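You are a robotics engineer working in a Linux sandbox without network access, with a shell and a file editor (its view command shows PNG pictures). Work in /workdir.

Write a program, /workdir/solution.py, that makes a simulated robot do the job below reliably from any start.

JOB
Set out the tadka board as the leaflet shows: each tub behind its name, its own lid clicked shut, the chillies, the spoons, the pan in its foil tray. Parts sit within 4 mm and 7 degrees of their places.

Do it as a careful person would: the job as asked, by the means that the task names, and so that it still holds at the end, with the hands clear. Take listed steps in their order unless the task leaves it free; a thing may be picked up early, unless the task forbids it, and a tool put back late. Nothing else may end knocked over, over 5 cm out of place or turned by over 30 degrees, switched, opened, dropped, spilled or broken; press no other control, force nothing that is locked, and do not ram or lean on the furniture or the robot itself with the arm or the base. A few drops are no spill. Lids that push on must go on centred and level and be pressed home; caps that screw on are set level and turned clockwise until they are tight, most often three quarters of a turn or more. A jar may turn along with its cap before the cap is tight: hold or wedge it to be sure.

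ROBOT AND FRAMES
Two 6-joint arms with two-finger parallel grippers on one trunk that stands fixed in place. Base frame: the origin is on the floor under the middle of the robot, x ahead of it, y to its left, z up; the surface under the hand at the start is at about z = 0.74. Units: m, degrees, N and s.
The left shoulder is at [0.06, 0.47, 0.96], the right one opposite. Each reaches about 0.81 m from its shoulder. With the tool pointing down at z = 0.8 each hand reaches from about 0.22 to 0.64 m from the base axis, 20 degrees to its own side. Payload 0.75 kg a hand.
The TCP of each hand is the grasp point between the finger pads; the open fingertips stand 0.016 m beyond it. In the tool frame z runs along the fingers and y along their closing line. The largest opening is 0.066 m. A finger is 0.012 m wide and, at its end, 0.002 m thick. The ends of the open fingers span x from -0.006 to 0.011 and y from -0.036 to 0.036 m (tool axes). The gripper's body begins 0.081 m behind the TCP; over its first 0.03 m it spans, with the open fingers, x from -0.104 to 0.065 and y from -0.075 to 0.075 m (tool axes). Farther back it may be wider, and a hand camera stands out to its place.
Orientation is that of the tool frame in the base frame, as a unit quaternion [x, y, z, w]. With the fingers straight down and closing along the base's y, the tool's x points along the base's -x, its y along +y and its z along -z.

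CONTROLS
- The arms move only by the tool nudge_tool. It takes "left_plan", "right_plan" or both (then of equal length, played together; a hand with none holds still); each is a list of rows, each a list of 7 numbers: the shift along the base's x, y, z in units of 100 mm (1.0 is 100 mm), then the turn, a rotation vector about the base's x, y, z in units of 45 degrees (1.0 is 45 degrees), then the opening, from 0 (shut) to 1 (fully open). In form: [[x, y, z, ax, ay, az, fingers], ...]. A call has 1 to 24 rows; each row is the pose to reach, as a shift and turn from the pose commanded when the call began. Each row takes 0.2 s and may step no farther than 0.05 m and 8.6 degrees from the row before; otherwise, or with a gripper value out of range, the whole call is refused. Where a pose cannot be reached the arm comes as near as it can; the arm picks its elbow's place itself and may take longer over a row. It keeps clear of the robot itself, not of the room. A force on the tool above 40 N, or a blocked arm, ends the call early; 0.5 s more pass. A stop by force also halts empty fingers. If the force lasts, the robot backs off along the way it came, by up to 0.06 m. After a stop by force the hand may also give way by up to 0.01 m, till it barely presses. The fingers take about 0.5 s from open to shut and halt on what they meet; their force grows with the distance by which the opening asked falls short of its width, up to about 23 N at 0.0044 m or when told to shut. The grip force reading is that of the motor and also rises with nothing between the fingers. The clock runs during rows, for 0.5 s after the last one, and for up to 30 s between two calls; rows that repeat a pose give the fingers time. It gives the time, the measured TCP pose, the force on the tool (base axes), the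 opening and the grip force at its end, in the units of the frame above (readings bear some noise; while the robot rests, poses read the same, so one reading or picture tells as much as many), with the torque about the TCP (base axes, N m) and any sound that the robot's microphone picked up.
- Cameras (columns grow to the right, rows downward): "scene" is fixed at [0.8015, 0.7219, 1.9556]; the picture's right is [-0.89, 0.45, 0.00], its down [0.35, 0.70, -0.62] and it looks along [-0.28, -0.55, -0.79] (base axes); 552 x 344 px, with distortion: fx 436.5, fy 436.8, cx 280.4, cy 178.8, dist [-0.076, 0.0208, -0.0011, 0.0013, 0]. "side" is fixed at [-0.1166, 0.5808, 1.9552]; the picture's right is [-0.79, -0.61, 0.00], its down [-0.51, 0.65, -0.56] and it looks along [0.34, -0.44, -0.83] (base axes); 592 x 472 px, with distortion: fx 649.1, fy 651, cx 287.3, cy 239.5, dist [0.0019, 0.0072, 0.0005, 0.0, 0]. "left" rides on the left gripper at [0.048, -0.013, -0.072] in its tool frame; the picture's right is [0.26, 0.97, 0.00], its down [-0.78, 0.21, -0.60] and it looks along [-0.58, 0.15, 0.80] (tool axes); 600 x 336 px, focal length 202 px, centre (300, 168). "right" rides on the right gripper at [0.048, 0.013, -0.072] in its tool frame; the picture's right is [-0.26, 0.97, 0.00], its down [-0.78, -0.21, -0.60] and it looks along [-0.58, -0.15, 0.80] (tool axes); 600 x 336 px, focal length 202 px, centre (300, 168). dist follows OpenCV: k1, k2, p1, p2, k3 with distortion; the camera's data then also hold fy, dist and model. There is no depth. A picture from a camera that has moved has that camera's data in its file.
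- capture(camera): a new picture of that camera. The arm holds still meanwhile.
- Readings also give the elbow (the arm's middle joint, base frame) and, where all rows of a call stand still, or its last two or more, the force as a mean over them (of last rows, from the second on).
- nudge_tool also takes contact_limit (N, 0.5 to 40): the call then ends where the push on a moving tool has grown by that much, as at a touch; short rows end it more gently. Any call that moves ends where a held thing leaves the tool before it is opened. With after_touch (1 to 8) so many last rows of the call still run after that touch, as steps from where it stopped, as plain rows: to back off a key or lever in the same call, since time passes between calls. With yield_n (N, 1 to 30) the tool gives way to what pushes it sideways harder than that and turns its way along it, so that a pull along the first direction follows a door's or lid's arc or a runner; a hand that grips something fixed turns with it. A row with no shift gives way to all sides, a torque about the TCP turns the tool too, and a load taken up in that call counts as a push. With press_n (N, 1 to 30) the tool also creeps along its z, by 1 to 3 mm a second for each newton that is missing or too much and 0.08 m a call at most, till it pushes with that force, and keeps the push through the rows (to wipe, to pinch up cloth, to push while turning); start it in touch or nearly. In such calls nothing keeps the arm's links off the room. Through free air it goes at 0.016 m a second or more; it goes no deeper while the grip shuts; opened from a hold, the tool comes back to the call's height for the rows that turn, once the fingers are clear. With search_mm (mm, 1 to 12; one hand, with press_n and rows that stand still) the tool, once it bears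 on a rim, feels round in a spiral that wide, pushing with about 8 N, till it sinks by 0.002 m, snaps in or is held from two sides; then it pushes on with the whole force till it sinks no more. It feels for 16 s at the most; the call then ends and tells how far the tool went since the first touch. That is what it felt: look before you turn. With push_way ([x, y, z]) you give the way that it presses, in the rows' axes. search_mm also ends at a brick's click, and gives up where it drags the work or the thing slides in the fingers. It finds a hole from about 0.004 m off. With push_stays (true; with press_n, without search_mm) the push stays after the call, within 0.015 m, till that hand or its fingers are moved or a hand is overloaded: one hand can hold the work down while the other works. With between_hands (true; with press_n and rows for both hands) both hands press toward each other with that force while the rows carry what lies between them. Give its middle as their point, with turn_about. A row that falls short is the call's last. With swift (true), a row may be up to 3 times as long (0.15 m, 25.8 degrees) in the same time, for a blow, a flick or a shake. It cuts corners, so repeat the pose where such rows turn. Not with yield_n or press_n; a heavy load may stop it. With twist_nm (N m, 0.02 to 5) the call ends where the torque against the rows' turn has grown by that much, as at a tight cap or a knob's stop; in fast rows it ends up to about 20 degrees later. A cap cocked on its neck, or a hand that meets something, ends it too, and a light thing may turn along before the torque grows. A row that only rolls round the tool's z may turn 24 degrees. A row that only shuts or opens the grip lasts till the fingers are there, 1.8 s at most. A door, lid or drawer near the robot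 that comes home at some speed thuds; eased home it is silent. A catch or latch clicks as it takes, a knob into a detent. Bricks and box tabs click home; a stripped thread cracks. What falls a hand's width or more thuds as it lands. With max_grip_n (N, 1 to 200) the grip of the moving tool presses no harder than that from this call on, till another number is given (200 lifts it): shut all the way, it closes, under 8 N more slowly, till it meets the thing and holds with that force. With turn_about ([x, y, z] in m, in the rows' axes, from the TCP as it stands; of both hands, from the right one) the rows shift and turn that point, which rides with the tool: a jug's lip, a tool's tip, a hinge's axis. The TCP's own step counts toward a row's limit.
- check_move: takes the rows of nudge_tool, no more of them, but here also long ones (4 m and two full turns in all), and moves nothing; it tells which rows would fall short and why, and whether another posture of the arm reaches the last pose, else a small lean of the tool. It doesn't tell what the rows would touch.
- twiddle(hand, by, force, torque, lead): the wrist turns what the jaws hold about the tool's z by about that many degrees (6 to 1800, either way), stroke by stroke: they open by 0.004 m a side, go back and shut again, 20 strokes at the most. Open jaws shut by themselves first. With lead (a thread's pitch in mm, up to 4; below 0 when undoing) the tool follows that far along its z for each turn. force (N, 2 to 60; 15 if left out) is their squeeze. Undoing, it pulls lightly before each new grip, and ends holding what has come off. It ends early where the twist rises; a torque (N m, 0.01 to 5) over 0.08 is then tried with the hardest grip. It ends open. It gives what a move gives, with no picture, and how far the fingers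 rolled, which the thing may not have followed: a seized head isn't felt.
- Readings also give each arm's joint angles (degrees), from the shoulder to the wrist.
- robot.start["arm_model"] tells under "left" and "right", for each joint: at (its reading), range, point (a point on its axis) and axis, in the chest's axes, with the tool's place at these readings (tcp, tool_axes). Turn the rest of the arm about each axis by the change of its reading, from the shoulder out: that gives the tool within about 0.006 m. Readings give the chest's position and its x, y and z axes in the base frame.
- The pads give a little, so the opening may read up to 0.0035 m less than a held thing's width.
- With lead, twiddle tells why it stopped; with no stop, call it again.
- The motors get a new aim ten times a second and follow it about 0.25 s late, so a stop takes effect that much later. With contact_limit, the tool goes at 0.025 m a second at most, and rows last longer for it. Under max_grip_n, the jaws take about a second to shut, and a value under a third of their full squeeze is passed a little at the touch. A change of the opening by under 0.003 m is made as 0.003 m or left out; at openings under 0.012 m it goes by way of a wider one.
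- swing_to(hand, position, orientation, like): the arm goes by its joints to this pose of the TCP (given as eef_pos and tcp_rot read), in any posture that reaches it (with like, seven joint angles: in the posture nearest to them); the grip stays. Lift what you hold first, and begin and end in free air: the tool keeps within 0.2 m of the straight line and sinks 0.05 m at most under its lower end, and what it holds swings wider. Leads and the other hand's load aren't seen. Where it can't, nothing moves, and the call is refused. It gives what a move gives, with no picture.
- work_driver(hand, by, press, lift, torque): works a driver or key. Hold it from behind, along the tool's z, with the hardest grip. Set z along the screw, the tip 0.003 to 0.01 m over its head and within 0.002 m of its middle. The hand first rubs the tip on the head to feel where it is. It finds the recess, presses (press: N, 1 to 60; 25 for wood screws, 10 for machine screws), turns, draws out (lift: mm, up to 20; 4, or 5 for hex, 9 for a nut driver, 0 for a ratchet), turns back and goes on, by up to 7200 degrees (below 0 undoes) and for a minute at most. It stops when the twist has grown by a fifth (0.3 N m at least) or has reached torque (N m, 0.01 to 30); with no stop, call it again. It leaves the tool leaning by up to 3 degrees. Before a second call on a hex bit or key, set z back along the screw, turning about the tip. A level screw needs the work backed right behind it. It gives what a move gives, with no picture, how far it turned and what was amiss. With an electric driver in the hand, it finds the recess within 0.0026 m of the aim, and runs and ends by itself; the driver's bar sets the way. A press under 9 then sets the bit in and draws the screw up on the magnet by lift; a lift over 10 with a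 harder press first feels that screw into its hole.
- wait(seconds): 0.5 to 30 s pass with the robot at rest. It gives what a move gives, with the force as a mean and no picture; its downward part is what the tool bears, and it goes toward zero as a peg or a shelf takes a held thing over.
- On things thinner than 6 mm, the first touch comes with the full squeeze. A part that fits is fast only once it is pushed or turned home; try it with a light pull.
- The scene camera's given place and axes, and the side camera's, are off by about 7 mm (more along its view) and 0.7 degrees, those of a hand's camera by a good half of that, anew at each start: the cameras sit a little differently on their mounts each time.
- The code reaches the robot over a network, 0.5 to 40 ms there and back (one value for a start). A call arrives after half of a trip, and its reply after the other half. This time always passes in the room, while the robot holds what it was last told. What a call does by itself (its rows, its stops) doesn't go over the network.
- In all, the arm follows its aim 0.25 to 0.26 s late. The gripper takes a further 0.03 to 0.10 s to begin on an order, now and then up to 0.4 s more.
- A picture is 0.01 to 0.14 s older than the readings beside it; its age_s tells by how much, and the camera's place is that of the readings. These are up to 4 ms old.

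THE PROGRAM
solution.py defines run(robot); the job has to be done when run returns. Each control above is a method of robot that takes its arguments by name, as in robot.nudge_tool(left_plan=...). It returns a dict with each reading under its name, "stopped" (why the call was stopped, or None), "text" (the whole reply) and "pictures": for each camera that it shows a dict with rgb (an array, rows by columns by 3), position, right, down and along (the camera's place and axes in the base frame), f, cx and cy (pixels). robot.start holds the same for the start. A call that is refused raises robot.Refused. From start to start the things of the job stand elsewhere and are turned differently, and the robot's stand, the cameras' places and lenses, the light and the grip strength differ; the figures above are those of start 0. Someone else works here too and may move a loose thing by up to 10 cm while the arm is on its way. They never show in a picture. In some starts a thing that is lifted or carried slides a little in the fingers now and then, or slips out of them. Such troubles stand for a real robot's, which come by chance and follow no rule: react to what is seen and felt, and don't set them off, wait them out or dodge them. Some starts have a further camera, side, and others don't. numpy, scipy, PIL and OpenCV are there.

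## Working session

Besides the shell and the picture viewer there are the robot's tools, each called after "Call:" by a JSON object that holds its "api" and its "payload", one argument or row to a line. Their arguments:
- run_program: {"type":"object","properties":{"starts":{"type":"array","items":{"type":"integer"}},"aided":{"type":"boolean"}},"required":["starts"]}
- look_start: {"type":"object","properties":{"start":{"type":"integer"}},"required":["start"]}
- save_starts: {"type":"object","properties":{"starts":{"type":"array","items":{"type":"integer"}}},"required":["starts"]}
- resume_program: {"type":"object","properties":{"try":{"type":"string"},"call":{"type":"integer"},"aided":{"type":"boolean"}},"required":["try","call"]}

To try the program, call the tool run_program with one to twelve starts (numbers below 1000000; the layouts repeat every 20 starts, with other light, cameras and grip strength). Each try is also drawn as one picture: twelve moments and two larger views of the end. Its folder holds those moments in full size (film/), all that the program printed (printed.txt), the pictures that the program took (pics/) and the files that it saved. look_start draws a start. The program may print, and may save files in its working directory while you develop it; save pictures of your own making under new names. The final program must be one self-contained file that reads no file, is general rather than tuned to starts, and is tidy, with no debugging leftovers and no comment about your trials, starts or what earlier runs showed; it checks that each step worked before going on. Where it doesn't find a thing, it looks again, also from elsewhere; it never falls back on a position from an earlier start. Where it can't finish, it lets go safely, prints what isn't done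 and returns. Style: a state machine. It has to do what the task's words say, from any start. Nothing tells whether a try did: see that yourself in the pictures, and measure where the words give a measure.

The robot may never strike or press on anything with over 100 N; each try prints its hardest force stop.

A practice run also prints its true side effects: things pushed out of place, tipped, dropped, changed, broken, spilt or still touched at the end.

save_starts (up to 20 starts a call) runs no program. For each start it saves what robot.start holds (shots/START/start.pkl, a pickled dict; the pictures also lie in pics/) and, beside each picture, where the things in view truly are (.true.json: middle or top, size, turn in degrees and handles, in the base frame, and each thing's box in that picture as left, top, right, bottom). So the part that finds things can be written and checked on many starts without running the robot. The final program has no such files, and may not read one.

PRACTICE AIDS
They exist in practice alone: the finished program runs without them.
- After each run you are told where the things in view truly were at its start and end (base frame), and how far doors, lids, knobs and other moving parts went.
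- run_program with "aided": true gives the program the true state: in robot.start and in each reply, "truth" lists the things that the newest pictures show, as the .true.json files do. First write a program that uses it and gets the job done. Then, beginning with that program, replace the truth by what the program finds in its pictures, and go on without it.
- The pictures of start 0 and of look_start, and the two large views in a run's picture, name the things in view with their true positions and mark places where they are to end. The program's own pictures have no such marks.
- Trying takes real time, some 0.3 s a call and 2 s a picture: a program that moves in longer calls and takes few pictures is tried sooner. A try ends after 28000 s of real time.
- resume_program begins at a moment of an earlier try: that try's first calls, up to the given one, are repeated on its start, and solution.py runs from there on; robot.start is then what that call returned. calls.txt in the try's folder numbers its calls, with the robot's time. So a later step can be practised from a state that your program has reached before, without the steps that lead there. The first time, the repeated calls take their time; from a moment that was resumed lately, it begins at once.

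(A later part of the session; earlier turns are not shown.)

```bash
cd /workdir/dev; python3 fo7.py 024 | cut -c1-260; python3 - <<'E'
from util import *
for run in ('019','020','021','022','024'):
    R,L,F=rec(run+'_start41'); B=None; out=[]; held=False
    for k,(n,a,r) in enumerate(L):
        B=truth_of(r,'board') or B; t=truth_of(r,'foil')
        if n!='nudge_tool' or not t or not B: continue
        h='left' if 'left_plan' in a else 'right'; w=r[h+'_gripper_width']
        if 'max_grip_n' in a: held=True
        if held and w>.01: held=False; out.append((round((t['yaw']-B['yaw'])%360),round((t['centre'][2]-.766)*1000),t['tilt']))
    print(run,out)
R,L,F=rec('024_start41')
for k,(n,a,r) in enumerate(L):
    if r.get('stopped'): print(k,r['left_eef_pos'],r['left_contact_force'],L[k-1][2]['left_eef_pos'],r['left_joint angles'],L[k-1][2]['left_joint angles'],len(a['left_plan']))
E
```

```text
9 grasp: (3,2,12)t11 (-1,-2,10)t10 (0,-2,6)t6 (0,-1,5)t5 (1,-1,5)t6 (2,0,7)t7o (2,0,5)t6o (3,-1,8)t8 (3,-1,8)t9 (3,-2,6)t7 (3,-1,6)t7 (2,-1,6)t7 (2,-1,5)t5 (2,-1,6)t6 (2,0,6)t6 (3,0,6)t6o (2,-1,6)t6o
58 grasp: (4,4,8)t6 (4,-2,11)t13 (-1,2,11)t11 (-1,1,7)t7 (1,1,5)t5 (3,-1,5)t6 (3,-1,5)t6o (3,-1,5)t6 (2,0,6)t7 (3,-1,5)t6 (3,-1,4)t4 (2,-1,0)t1 (2,0,0)t1 (2,0,0)t1o
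103 grasp: (2,-1,0)t0 (3,-2,15)t1 (-2,-2,13)t12 (1,3,13)t12 (2,1,9)t5 (2,1,3)t1 (1,0,0)t1 (2,-1,-1)t0o
138 grasp: (3,-1,-1)t0 (0,-4,14)t7 (3,7,18)t15 (2,7,18)t15 (2,6,18)t15 (3,8,19)t16 (1,6,10)t11 (-2,0,9)t10 (1,-2,4)t5 (2,-1,0)t0 (2,-1,1)t2 (2,-1,1)t1o (2,-1,0)t1o (2,-1,-1)t0o
194 grasp: (2,-1,-1)t0 (1,0,15)t2 (1,-6,9)t10 (2,3,9)t10 (2,1,5)t5 (2,1,-1)t0 (2,0,0)t0 (2,0,0)t0o (2,0,0)t1o
019 [(267, 6, 7), (294, 10, 11), (338, 31, 36), (151, 6, 7), (248, 7, 6), (158, 10, 3), (250, 7, 7), (254, 4, 4)]
020 [(270, 6, 7)]
021 [(268, 5, 5)]
022 [(267, 7, 7)]
024 [(264, 7, 7), (164, 5, 6), (32, -1, 0), (255, 1, 1), (346, 0, 0)]
46 [0.3743, 0.0381, 0.7813] [-1.6, 2.2, -0.3] [0.3743, 0.0375, 0.7938] [53.2, 39.7, 0.0, 87.1, 3.4, 36.7, -2.3] [53.2, 38.3, 0.0, 87.0, 3.5, 38.1, -1.9] 5
```

```bash
cd /workdir/dev; python3 - <<'E'
from ed import sub
sub('30_','''            if len(tools) <= 2:
                change = self.q - before
''','''            if len(tools) <= 2:
                change = (self.q - before) * ((self.q - before) * change > 0)
''')
sub('26_','''    least_share = 0.5
    grasps = ()
''','''    least_share = 0.5
    grasps = ()
    seats = ()                                  # ways in which it may sit in its place, in the board's frame
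''')
sub('26_','''        super().__init__("foil tray", pose((*RECESS, -HOLE_DEPTH)))
''','''        super().__init__("foil tray", pose((*RECESS, -HOLE_DEPTH)))
        self.seats = [self.goal] + [self.goal @ self.dipped(low, 6, 0, 0) for low in bearings(np.arange(8) * 45 * DEG)]

    @staticmethod
    def dipped(low, tilt, shift, height):
        """Its pose with the edge on one side lowest, at this height and this far beyond its place."""
        return twisted(np.eye(4), np.r_[np.cross(UP, low) * tilt * DEG, (low * shift + UP * height) * MM], 0.06 * low)
''')
sub('26_','''        """Its far edge goes in first and is pushed against the wall, which centres it."""
        away = -unit(grip * (1, 1, 0))
        across = np.cross(UP, away)
        return [(twisted(np.eye(4), np.r_[across * tilt * DEG, (away * shift + UP * height) * MM], 0.06 * away),
                 force * away) for tilt, shift, height, force in self.STAGES]
''','''        """It fits tightly: its far edge goes in first and is pushed against the wall, then it is twisted home."""
        away = -unit(grip * (1, 1, 0))
        entry = ((10, -4, 20, 0), (10, -4, 3, 0), (10, 0, 3, 2), (4, 0, 3, 2), (0, 0, 1, 2))
        return ([(self.dipped(away, tilt, shift, height), force * away) for tilt, shift, height, force in entry]
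                + [(pose(height * MM * UP, rot_z(side * 5 * DEG)), side * 1.5 * np.cross(away, UP))
                   for side, height in ((1, 1), (-1, 0), (1, 0), (-1, -1), (0, -2))])
''')
sub('26_','''    STAGES = ((10, -4, 20, 0), (10, -4, 3, 0), (10, 0, 3, 2), (4, 0, 3, 2), (0, 0, 1, 2), (0, 0, -2, 0))
''','')
sub('26_','''        return super().sits(board, strict) and tilt_of(self.place) < (2.5 if strict else 3.5) * DEG
''','''        _, upward, tilt = self.miss(board)
        return super().sits(board, strict) and upward < 2.2 * MM and tilt < 2.5 * DEG
''')
sub('45_','''        fit = fit_thing(thing, thing.place, views, solids, 20, leeway + slant * (on_board and thing.large))
''','''        fits = [fit_thing(thing, thing.place, views, solids, 20, leeway + slant * (on_board and thing.large))]
        fits += [fit_thing(thing, self.board.place @ seat, views, solids, 0, leeway + slant)
                 for seat in thing.seats if on_board]
        fit = max(fits, key=lambda fit: fit.merit)
''')
E
cat > fo9.py <<'E'
from util import *
import re
D=[]
for run in ('019','020','021','022','024'):
    run+='_start41'; R,L,F=rec(run); j=snap(run,-1)
    for n in [int(m) for m in re.findall(r'refit foil tray p(\d+)',open(f'../runs/{run}/log.txt').read())]:
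        V=[vw(run,k) for k in (n-2,n-1,n)]; t=truth_of(L[R[n-1]['call']][2],'foil'); sc=j.scene; sc.board.place=V[-1].r['board']; f=sc.foil=Foil(); sc.parts[1]=f
        on=sc.on_board(pose(t['centre'])); f.place=sc.board.place@f.goal if on else V[0].r['places']['foil tray']
        import lib; lib_fits=[]; ft=lib.fit_thing
        def g(*a,**k): lib_fits.append(ft(*a,**k)); return lib_fits[-1]
        lib.fit_thing=g; ok=sc.refit(f,V); lib.fit_thing=ft; b=max(lib_fits,key=lambda f:f.merit)
        e=sc.board.place[:3,:3].T@(f.centre-t['centre'])/MM
        if abs(tilt_of(f.place)/DEG-t['tilt'])>1.1 or norm(e)>2.5 or b.share<.78: print(run[:3],n,ok,f"{b.share:.2f} tilt {tilt_of(f.place)/DEG:.1f}/{t['tilt']}",e.round(1))
        D.append((on,*e,b.share)); 
D=np.array(D); print(len(D),D[D[:,0]>0].mean(0),D[D[:,0]>0].std(0),D[D[:,0]==0].mean(0))
E
python3 fo9.py
```

```text
019 11 True 0.75 tilt 6.4/7 [ 1.2 -0.3 -1.1]
019 20 True 0.56 tilt 7.5/11 [12.1  0.6 -4.1]
019 25 True 0.61 tilt 3.8/10 [-2.4 -1.4 -9.7]
019 28 True 0.63 tilt 2.0/10 [  0.4  -6.7 -12.3]
019 49 True 0.70 tilt 3.1/2 [ 1.2  1.1 -4.3]
019 57 True 0.77 tilt 5.9/7 [ 2.2  0.5 -1.7]
019 60 True 0.75 tilt 9.4/7 [ 3.   2.3 -0.6]
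021 10 True 0.87 tilt 5.2/5 [ 4.   1.5 -1.1]
022 8 True 0.72 tilt 5.6/7 [ 2.   0.8 -2.2]
022 11 True 0.87 tilt 5.2/5 [ 3.7  1.2 -1.2]
39 [ 1.    1.58  0.08 -1.47  0.83] [0.   2.09 1.35 2.61 0.09] [0.   2.34 0.2  0.4  0.82]
```

```bash
cd /workdir/dev; cat > fo10.py <<'E'
from util import *
run='024_start41'; R,L,F=rec(run); V=[vw(run,k) for n in (19,22,30,33,47,55) for k in (n-2,n-1,n)]
rows=[]
for v in V:
    P=v.r['board']@Foil().goal; e=apply(inverse(P),v.eye); tw=math.atan2(e[1],e[0])
    o=Outline(PALE).arc((0,0,27.5*MM),60.6*MM,120,middle=tw+math.pi).placed(P); ok=v.sees(o.points); off,ac=find_edges(v,o,3)
    s=(edge_jacobian(v,o.points,ac,o.points[0])[:,3:]*o.inward).sum(1); rows.append(np.where(ok&(math.hypot(*e[:2])>.08),-off/s/MM,np.nan))
import warnings; warnings.simplefilter('ignore')
m=np.array(rows).reshape(len(V),12,10); print('by angle from near',np.nanmedian(m,(0,2)).round(1)); print('spread',np.nanmedian(abs(m-np.nanmedian(m,(0,2))[:,None]),(0,2)).round(1))
def items(x):
    out=[]
    for v in V:
        P=v.r['board']@Foil().goal; e=apply(inverse(P),v.eye); tw=math.atan2(e[1],e[0])
        o=Outline(PALE).arc((0,0,x[0]*MM),x[1]*MM,48,middle=tw+math.pi,span=math.pi).arc((0,0,x[2]*MM),x[3]*MM,48,middle=tw,span=math.pi).arc((0,0,x[4]*MM),x[5]*MM,30,middle=tw+math.pi,span=2.4)
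        out.append((v,o.placed(P),None))
    return out
print(refine_shape(items,[27.5,60.6,27.5,60.6,4.5,59.6],[2]*6,reaches=(4,3,2,1.5)))
E
python3 fo10.py
```

```text
by angle from near [-0.1  0.1  0.1 -0.8  0.2  0.1  0.2 -0.8 -0.9 -0.5 -0.3 -0.3]
spread [0.5 0.7 0.6 1.  0.4 0.6 1.  0.8 0.8 0.5 0.5 0.4]
n 1987 median |e| 0.555 in .8 0.66
(array([28.62, 59.2 , 27.2 , 60.07,  5.82, 58.69]), array([0.22, 0.23, 0.11, 0.04, 0.48, 0.47]))
```

```bash
cd /workdir/dev; python3 - <<'E'
from ed import sub
sub('26_','''        self.seats = [self.goal] + [self.goal @ self.dipped(low, 6, 0, 0) for low in bearings(np.arange(8) * 45 * DEG)]
''','''        self.seats = [self.goal, raised(self.goal, 10 * MM)]
        self.seats += [self.goal @ self.dipped(low, tilt, shift, 0) for low in bearings(np.arange(8) * 45 * DEG)
                       for tilt, shift in ((6, 0), (10, -10))]
''')
sub('26_','arc((0, 0, 27.5 * MM), 60.6 * MM, 96)','arc((0, 0, 27.6 * MM), 60.2 * MM, 96)')
sub('26_','outline.arc((0, 0, 4.5 * MM), 59.6 * MM, 30','outline.arc((0, 0, 5.5 * MM), 59 * MM, 30')
E
python3 fo9.py; cat > ../exp/x2.py <<'E'
_K=[0]; _wi=Foil.way_in
def _w(s,grip):
    away=-unit(grip*(1,1,0)); sh=np.cross(UP,away)*(0,2,-2)[_K[0]%3]*MM
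    return [(shifted(p,sh),f) for p,f in _wi(s,grip)]
Foil.way_in=_w
def _tr(s):
    for n,k,r in s.robot.log[::-1]:
        for t in r.get('truth') or []:
            if 'foil' in t['name']: return (apply(inverse(s.scene.board.place),t['centre'])[:3]/MM-[-73,-60,0]).round(1),t['tilt']
_ck=Job.check
def _check(s):
    r=_ck(s); part=s.part
    _log('  RESULT',_K[0],_tr(s),r.name,part.done)
    _K[0]+=1; s.tries[part]=0; s.tries[part,State.PLAN]=0; part.done=False
    return State.CHOOSE if _K[0]<12 else State.END
Job.check=_check
Job.open_parts=lambda s: [s.scene.foil] if s.tries[State.RECOVER]<5 else []
Job.inspect=lambda s: State.END
Job.bring_board=lambda s: (s.tries.update({State.BRING_BOARD:9}),State.CHOOSE)[1]
E
cd ..; python3 dev/build.py dev/trace.py exp/res.py exp/x2.py
```

```text
019 8 True 0.76 tilt 6.7/7 [1.8 1.1 0.1]
019 11 True 0.78 tilt 6.5/7 [ 1.4 -0.5 -1. ]
019 20 True 0.59 tilt 12.4/11 [6.1 0.8 1. ]
019 25 True 0.76 tilt 10.5/10 [ 0.1 -0.8  0.1]
019 36 True 0.85 tilt 5.7/7 [ 1.   0.6 -1.1]
019 44 True 0.79 tilt 7.0/5 [ 2.6  1.8 -1.1]
019 49 True 0.78 tilt 0.7/2 [ 0.5  1.  -1.7]
021 10 True 0.86 tilt 5.1/5 [ 3.9  1.2 -0.9]
022 8 True 0.76 tilt 5.3/7 [ 1.9  0.7 -2. ]
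022 11 True 0.86 tilt 5.5/5 [ 3.5  0.9 -0.9]
39 [ 1.    1.38  0.21 -0.41  0.84] [0.   1.17 0.64 0.62 0.06] [ 0.    2.15 -0.05  0.48  0.84]
```

Call:
{"api": "resume_program", "payload": {
  "try": "015_start41",
  "call": 215,
  "aided": true
}}

```text
start 41: the program ran to its end; ended at 1138 s after 453 calls; force stops 0; side effects: td drip broken; picture: runs/025_start41/film.png
truly, at the start (base frame, m): tadka board middle [0.483, 0.03, 0.771], turned -87.0 degrees; ghee tub middle [0.607, -0.195, 0.773], turned -90.0 degrees; hing tub middle [0.527, -0.195, 0.773], turned -90.0 degrees; cumin tub middle [0.607, -0.355, 0.773], turned -90.0 degrees; mustard tub middle [0.527, -0.275, 0.773], turned -90.0 degrees; garlic tub middle [0.539, -0.364, 0.773], turned 158.0 degrees; turmeric tub middle [0.596, -0.288, 0.773], turned 118.0 degrees; large ghee spoon middle [0.609, 0.313, 0.818], turned -92.0 degrees; medium cumin spoon middle [0.61, 0.417, 0.811], turned -92.0 degrees; small hing spoon middle [0.606, 0.366, 0.806], turned -92.0 degrees; foil drip tray middle [0.505, 0.426, 0.762], turned -92.0 degrees; black tadka pan middle [0.377, 0.386, 0.77], turned -84.0 degrees; whole chilli middle [0.433, 0.294, 0.755], turned -101.0 degrees; whole chilli middle [0.485, 0.291, 0.755], turned -92.0 degrees; whole chilli middle [0.538, 0.289, 0.755], turned -83.0 degrees; yellow lid middle [0.367, -0.275, 0.755], turned 90.0 degrees
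truly, at the end (base frame, m): tadka board middle [0.41, 0.002, 0.771], turned -89.0 degrees; ghee tub middle [0.607, -0.195, 0.773], turned -90.0 degrees; hing tub middle [0.527, -0.195, 0.773], turned -90.0 degrees; cumin tub middle [0.424, -0.036, 0.776], turned -94.0 degrees; mustard tub middle [0.527, -0.275, 0.773], turned -90.0 degrees; garlic tub middle [0.539, -0.364, 0.773], turned 157.0 degrees; turmeric tub middle [0.613, -0.263, 0.773], turned 119.0 degrees; large ghee spoon middle [0.609, 0.313, 0.818], turned -92.0 degrees; medium cumin spoon middle [0.61, 0.417, 0.811], turned -92.0 degrees; small hing spoon middle [0.605, 0.366, 0.806], turned -92.0 degrees; foil drip tray middle [0.34, 0.079, 0.766], turned 140.0 degrees; black tadka pan middle [0.377, 0.386, 0.77], turned -84.0 degrees; whole chilli middle [0.481, 0.032, 0.776], turned -17.0 degrees; whole chilli middle [0.485, 0.291, 0.755], turned -92.0 degrees; whole chilli middle [0.538, 0.289, 0.755], turned -83.0 degrees; yellow lid middle [0.367, -0.275, 0.755], turned 90.0 degrees
Setback on trying to bring it over its place (foil tray): the left arm was stopped: stopped in row 4 (left hand): the held thing left the tool; the commanded pose is now the measured one
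Not done: ghee tub, hing tub, mustard tub, garlic tub, turmeric tub, yellow lid, green lid, black lid, white lid, blue lid, left chilli, middle chilli, medium spoon, small spoon, large spoon, foil tray, pan
```

```bash
cd /workdir; grep "RESULT\|!!\|search\|LOST" runs/025*/log.txt | sed 's/change.*miss/miss/;s/array//' | cut -c1-120; cd dev; python3 fo7.py 025 | cut -c1-200
```

```text
  RESULT 0 (([-0.3, -0.7,  1. ]), 1) CHOOSE True
  RESULT 1 (([0.2, 0.1, 0. ]), 1) CHOOSE True
  !! Setback the left arm was stopped: stopped in row 4 (left hand): the held thing left the tool; the commanded pose is
  LOST foil tray
  search foil tray [348.  72. 768.] tilt 0
  LOST foil tray
  search foil tray [346.  70. 767.] tilt 0
  RESULT 2 (([-2. , -1.7,  3. ]), 3) PLAN False
  RESULT 3 (([ 0.3,  1.4, -1. ]), 0) CHOOSE True
  RESULT 4 (([0.8, 1.5, 0. ]), 0) CHOOSE True
  RESULT 5 (([-1. , -1.5, -1. ]), 0) CHOOSE True
  RESULT 6 (([-0.4, -1.9,  0. ]), 0) CHOOSE True
  RESULT 7 (([-1.9, -1.2,  0. ]), 0) CHOOSE True
  RESULT 8 (([2.1, 0.7, 0. ]), 0) PLAN False
  RESULT 9 (([3.4, 2.7, 0. ]), 0) PLAN False
  RESULT 10 (([ 4.5, -8. ,  0. ]), 0) CHOOSE True
  RESULT 11 (([-6.3, -9.3,  0. ]), 0) PLAN False

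9 grasp: (2,1,12)t11 (-2,-2,12)t11 (-1,-2,7)t6 (1,-1,5)t6 (2,0,6)t6 (1,-1,4)t5 (2,-1,3)t3 (2,-2,4)t4 (2,-2,3)t3 (2,-1,3)t3o (1,-1,1)t1o
42 grasp: (1,-1,0)t1 (-2,4,10)t9 (10,2,18)t16 (8,1,18)t16 (9,3,18)t16 (6,3,9)t10 (1,-1,8)t9 (1,0,3)t4 (2,0,0)t1 (2,1,0)t0 (2,1,0)t1 (1,0,0)t1 (1,0,0)t1o
77 grasp: (1,-1,1)t1 (-2,4,18)t2 (-6,-4,9)t10 (-5,-4,9)t10 (-4,-3,9)t9o (-3,-3,8)t9o
118 grasp: (-6,-4,9)t10 (3,1,11)t11 (-3,-4,8)t10 (-2,-3,6)t3 (0,-1,6)t6 (1,0,5)t6 (0,0,3)t3 (-1,-1,2)t3 (0,-1,2)t3 (-1,-2,3)t2o (-1,-2,3)t3o
149 grasp: (-2,-3,2)t3 (2,9,17)t10 (4,1,15)t10 (3,2,10)t4 (4,3,5)t2 (3,0,1)t1 (4,1,3)t2 (2,1,0)t1 (3,1,1)t1 (2,2,0)t0 (2,1,-1)t0o
187 grasp: (1,0,-1)t0 (4,-1,15)t8 (-1,-1,11)t13 (2,8,12)t13 (0,8,8)t8 (0,8,7)t8 (2,1,3)t3 (2,1,1)t2 (2,0,1)t1 (2,1,0)t0 (2,1,-1)t0 (2,1,0)t0o
221 grasp: (3,-2,0)t0 (2,-3,15)t9 (-4,-5,13)t15 (7,-9,13)t14 (7,-9,9)t10 (8,-8,7)t8 (4,-4,6)t6 (0,-1,1)t2 (1,-2,2)t2 (0,-1,0)t1 (0,-2,0)t1 (0,-2,-1)t0o
255 grasp: (-1,-3,0)t0 (-4,0,14)t4 (-4,-2,13)t12 (3,1,14)t11 (2,-1,6)t6 (3,0,1)t1 (2,-5,1)t1 (0,-1,0)t1 (2,-5,1)t1 (0,-1,0)t0 (1,-2,-1)t0 (1,-2,0)t0o
287 grasp: (-1,-2,0)t0 (-1,-3,19)t5 (-4,-2,12)t11 (5,-6,13)t10 (4,-5,7)t5 (4,-4,2)t3 (1,-4,2)t2 (1,-1,0)t1 (2,-5,1)t1 (0,-1,0)t0 (0,-1,0)t0o
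322 grasp: (1,-6,0)t0 (2,-6,13)t4 (7,-5,17)t11 (7,7,17)t10 (6,5,9)t6 (7,4,7)t8 (8,1,6)t7 (3,-4,4)t4 (9,-3,0)t0 (4,-3,4)t1 (7,-4,0)t1 (4,1,0)t0o
355 grasp: (5,2,0)t0 (5,3,16)t2 (3,5,14)t11 (11,-8,13)t10 (10,-6,9)t4 (10,-5,3)t2 (3,2,0)t1 (5,2,1)t1 (4,2,0)t0 (5,3,0)t1 (5,2,0)t0 (5,2,0)t0o
389 grasp: (5,0,0)t0 (6,0,18)t4 (5,-10,16)t11 (8,7,17)t10 (10,4,8)t9 (8,4,7)t9 (10,2,8)t9 (5,-6,4)t3 (12,-6,0)t0 (7,-8,2)t2 (7,-8,0)t0 (6,-8,0)t0o
428 grasp: (10,-6,2)t2 (15,-8,15)t8 (-5,-17,12)t14 (-5,-5,12)t14 (-5,-6,6)t7 (-6,-5,1)t2 (-4,-12,0)t0 (-7,-10,0)t0 (-3,-12,0)t1 (-10,-8,0)t0 (-8,-11,0)t0 (-5,-9,0)t0o
```

```bash
cd /workdir/dev; cat > fo4.py <<'E'
from util import *
import re
run='025_start41'; R,L,F=rec(run); ims=[]
T=open(f'../runs/{run}/log.txt').read(); ns=[int(m) for m in re.findall(r'refit foil tray p(\d+)[^\n]*\n  RESULT',T)]; print(ns)
for i in (0,2,5,7,9,11):
    n=ns[i]; v=vw(run,n); c=apply(v.r['board'],(*RECESS,0.004)); im,pr=closeup(v,c,.17,400,.9); text(im,f"trial {i}")
    o=Outline().arc((*RECESS,0.0138),.0602,72).placed(v.r['board']); dots(im,pr(o.points),1,(255,0,0)); ims.append(im)
sheet('p',ims,3)
print([t for t in L[-1][2]['truth'] if 'foil' in t['name']])
last=None
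for k,(n,a,r) in enumerate(L):
    for t in r.get('truth') or []:
        if 'chilli' in t['name'] and abs(t['centre'][1])<.1:
            key=(round(t['yaw']/4),round(t['centre'][0]/.006))
            if key!=last: print(k,t['centre'],t['yaw'],r.get('left_eef_pos'))
            last=key
E
python3 fo4.py
```

```text
[8, 16, 39, 47, 55, 63, 71, 79, 87, 95, 103, 114]
[{'name': 'foil drip tray', 'centre': [0.34, 0.079, 0.766], 'size': [0.122, 0.122, 0.027], 'yaw': 140.0, 'tilt': 0, 'foot_top_z': [0.752, 0.779]}]
0 [0.46, 0.035, 0.774] 0.0 [0.4424, 0.0415, 0.8417]
44 [0.485, 0.031, 0.776] -15.0 [0.3746, 0.0708, 0.8288]
133 [0.489, 0.027, 0.776] -16.0 [0.3792, 0.0284, 0.7786]
149 [0.487, 0.028, 0.776] -16.0 [0.3155, 0.1155, 0.7815]
169 [0.489, 0.028, 0.776] -16.0 [0.4147, 0.0632, 0.7842]
187 [0.488, 0.029, 0.776] -16.0 [0.3062, 0.1037, 0.7826]
404 [0.482, 0.032, 0.776] -17.0 [0.2978, 0.3989, 1.0586]
```

View /workdir/view/p.png

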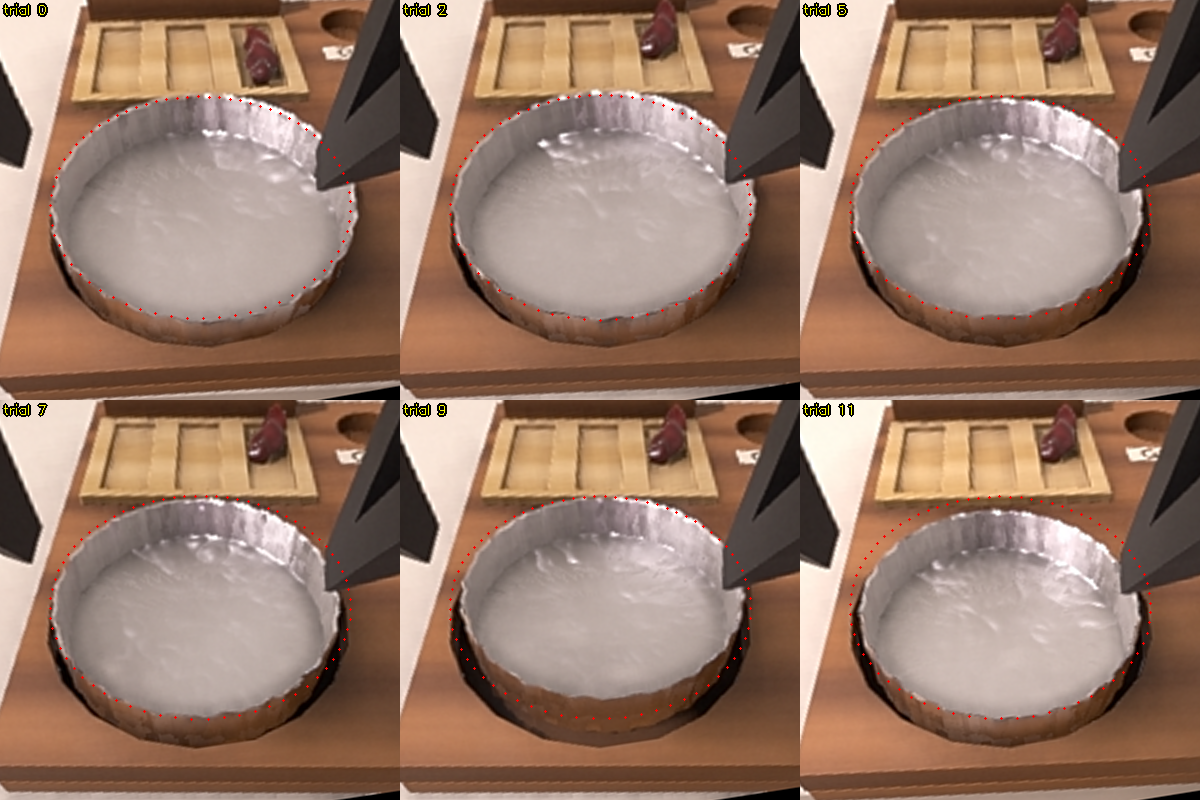

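```bash
cd /workdir && ls && ls runs | tail -8 && wc -l src/*.py
```

```text
dev
exp
log.txt
pics
runs
shots
solution.py
src
src_v1
src_v2
start0
tools
view
018_start41
019_start41
020_start41
021_start41
022_start41
023_start41
024_start41
025_start41
   185 src/10_geometry.py
   356 src/20_vision.py
    72 src/24_gripper.py
    42 src/25_board.py
   357 src/26_things.py
   345 src/30_arm.py
    76 src/40_find.py
   136 src/45_scene.py
   135 src/50_plan.py
    82 src/55_drag.py
   428 src/60_job.py
  2214 total
```

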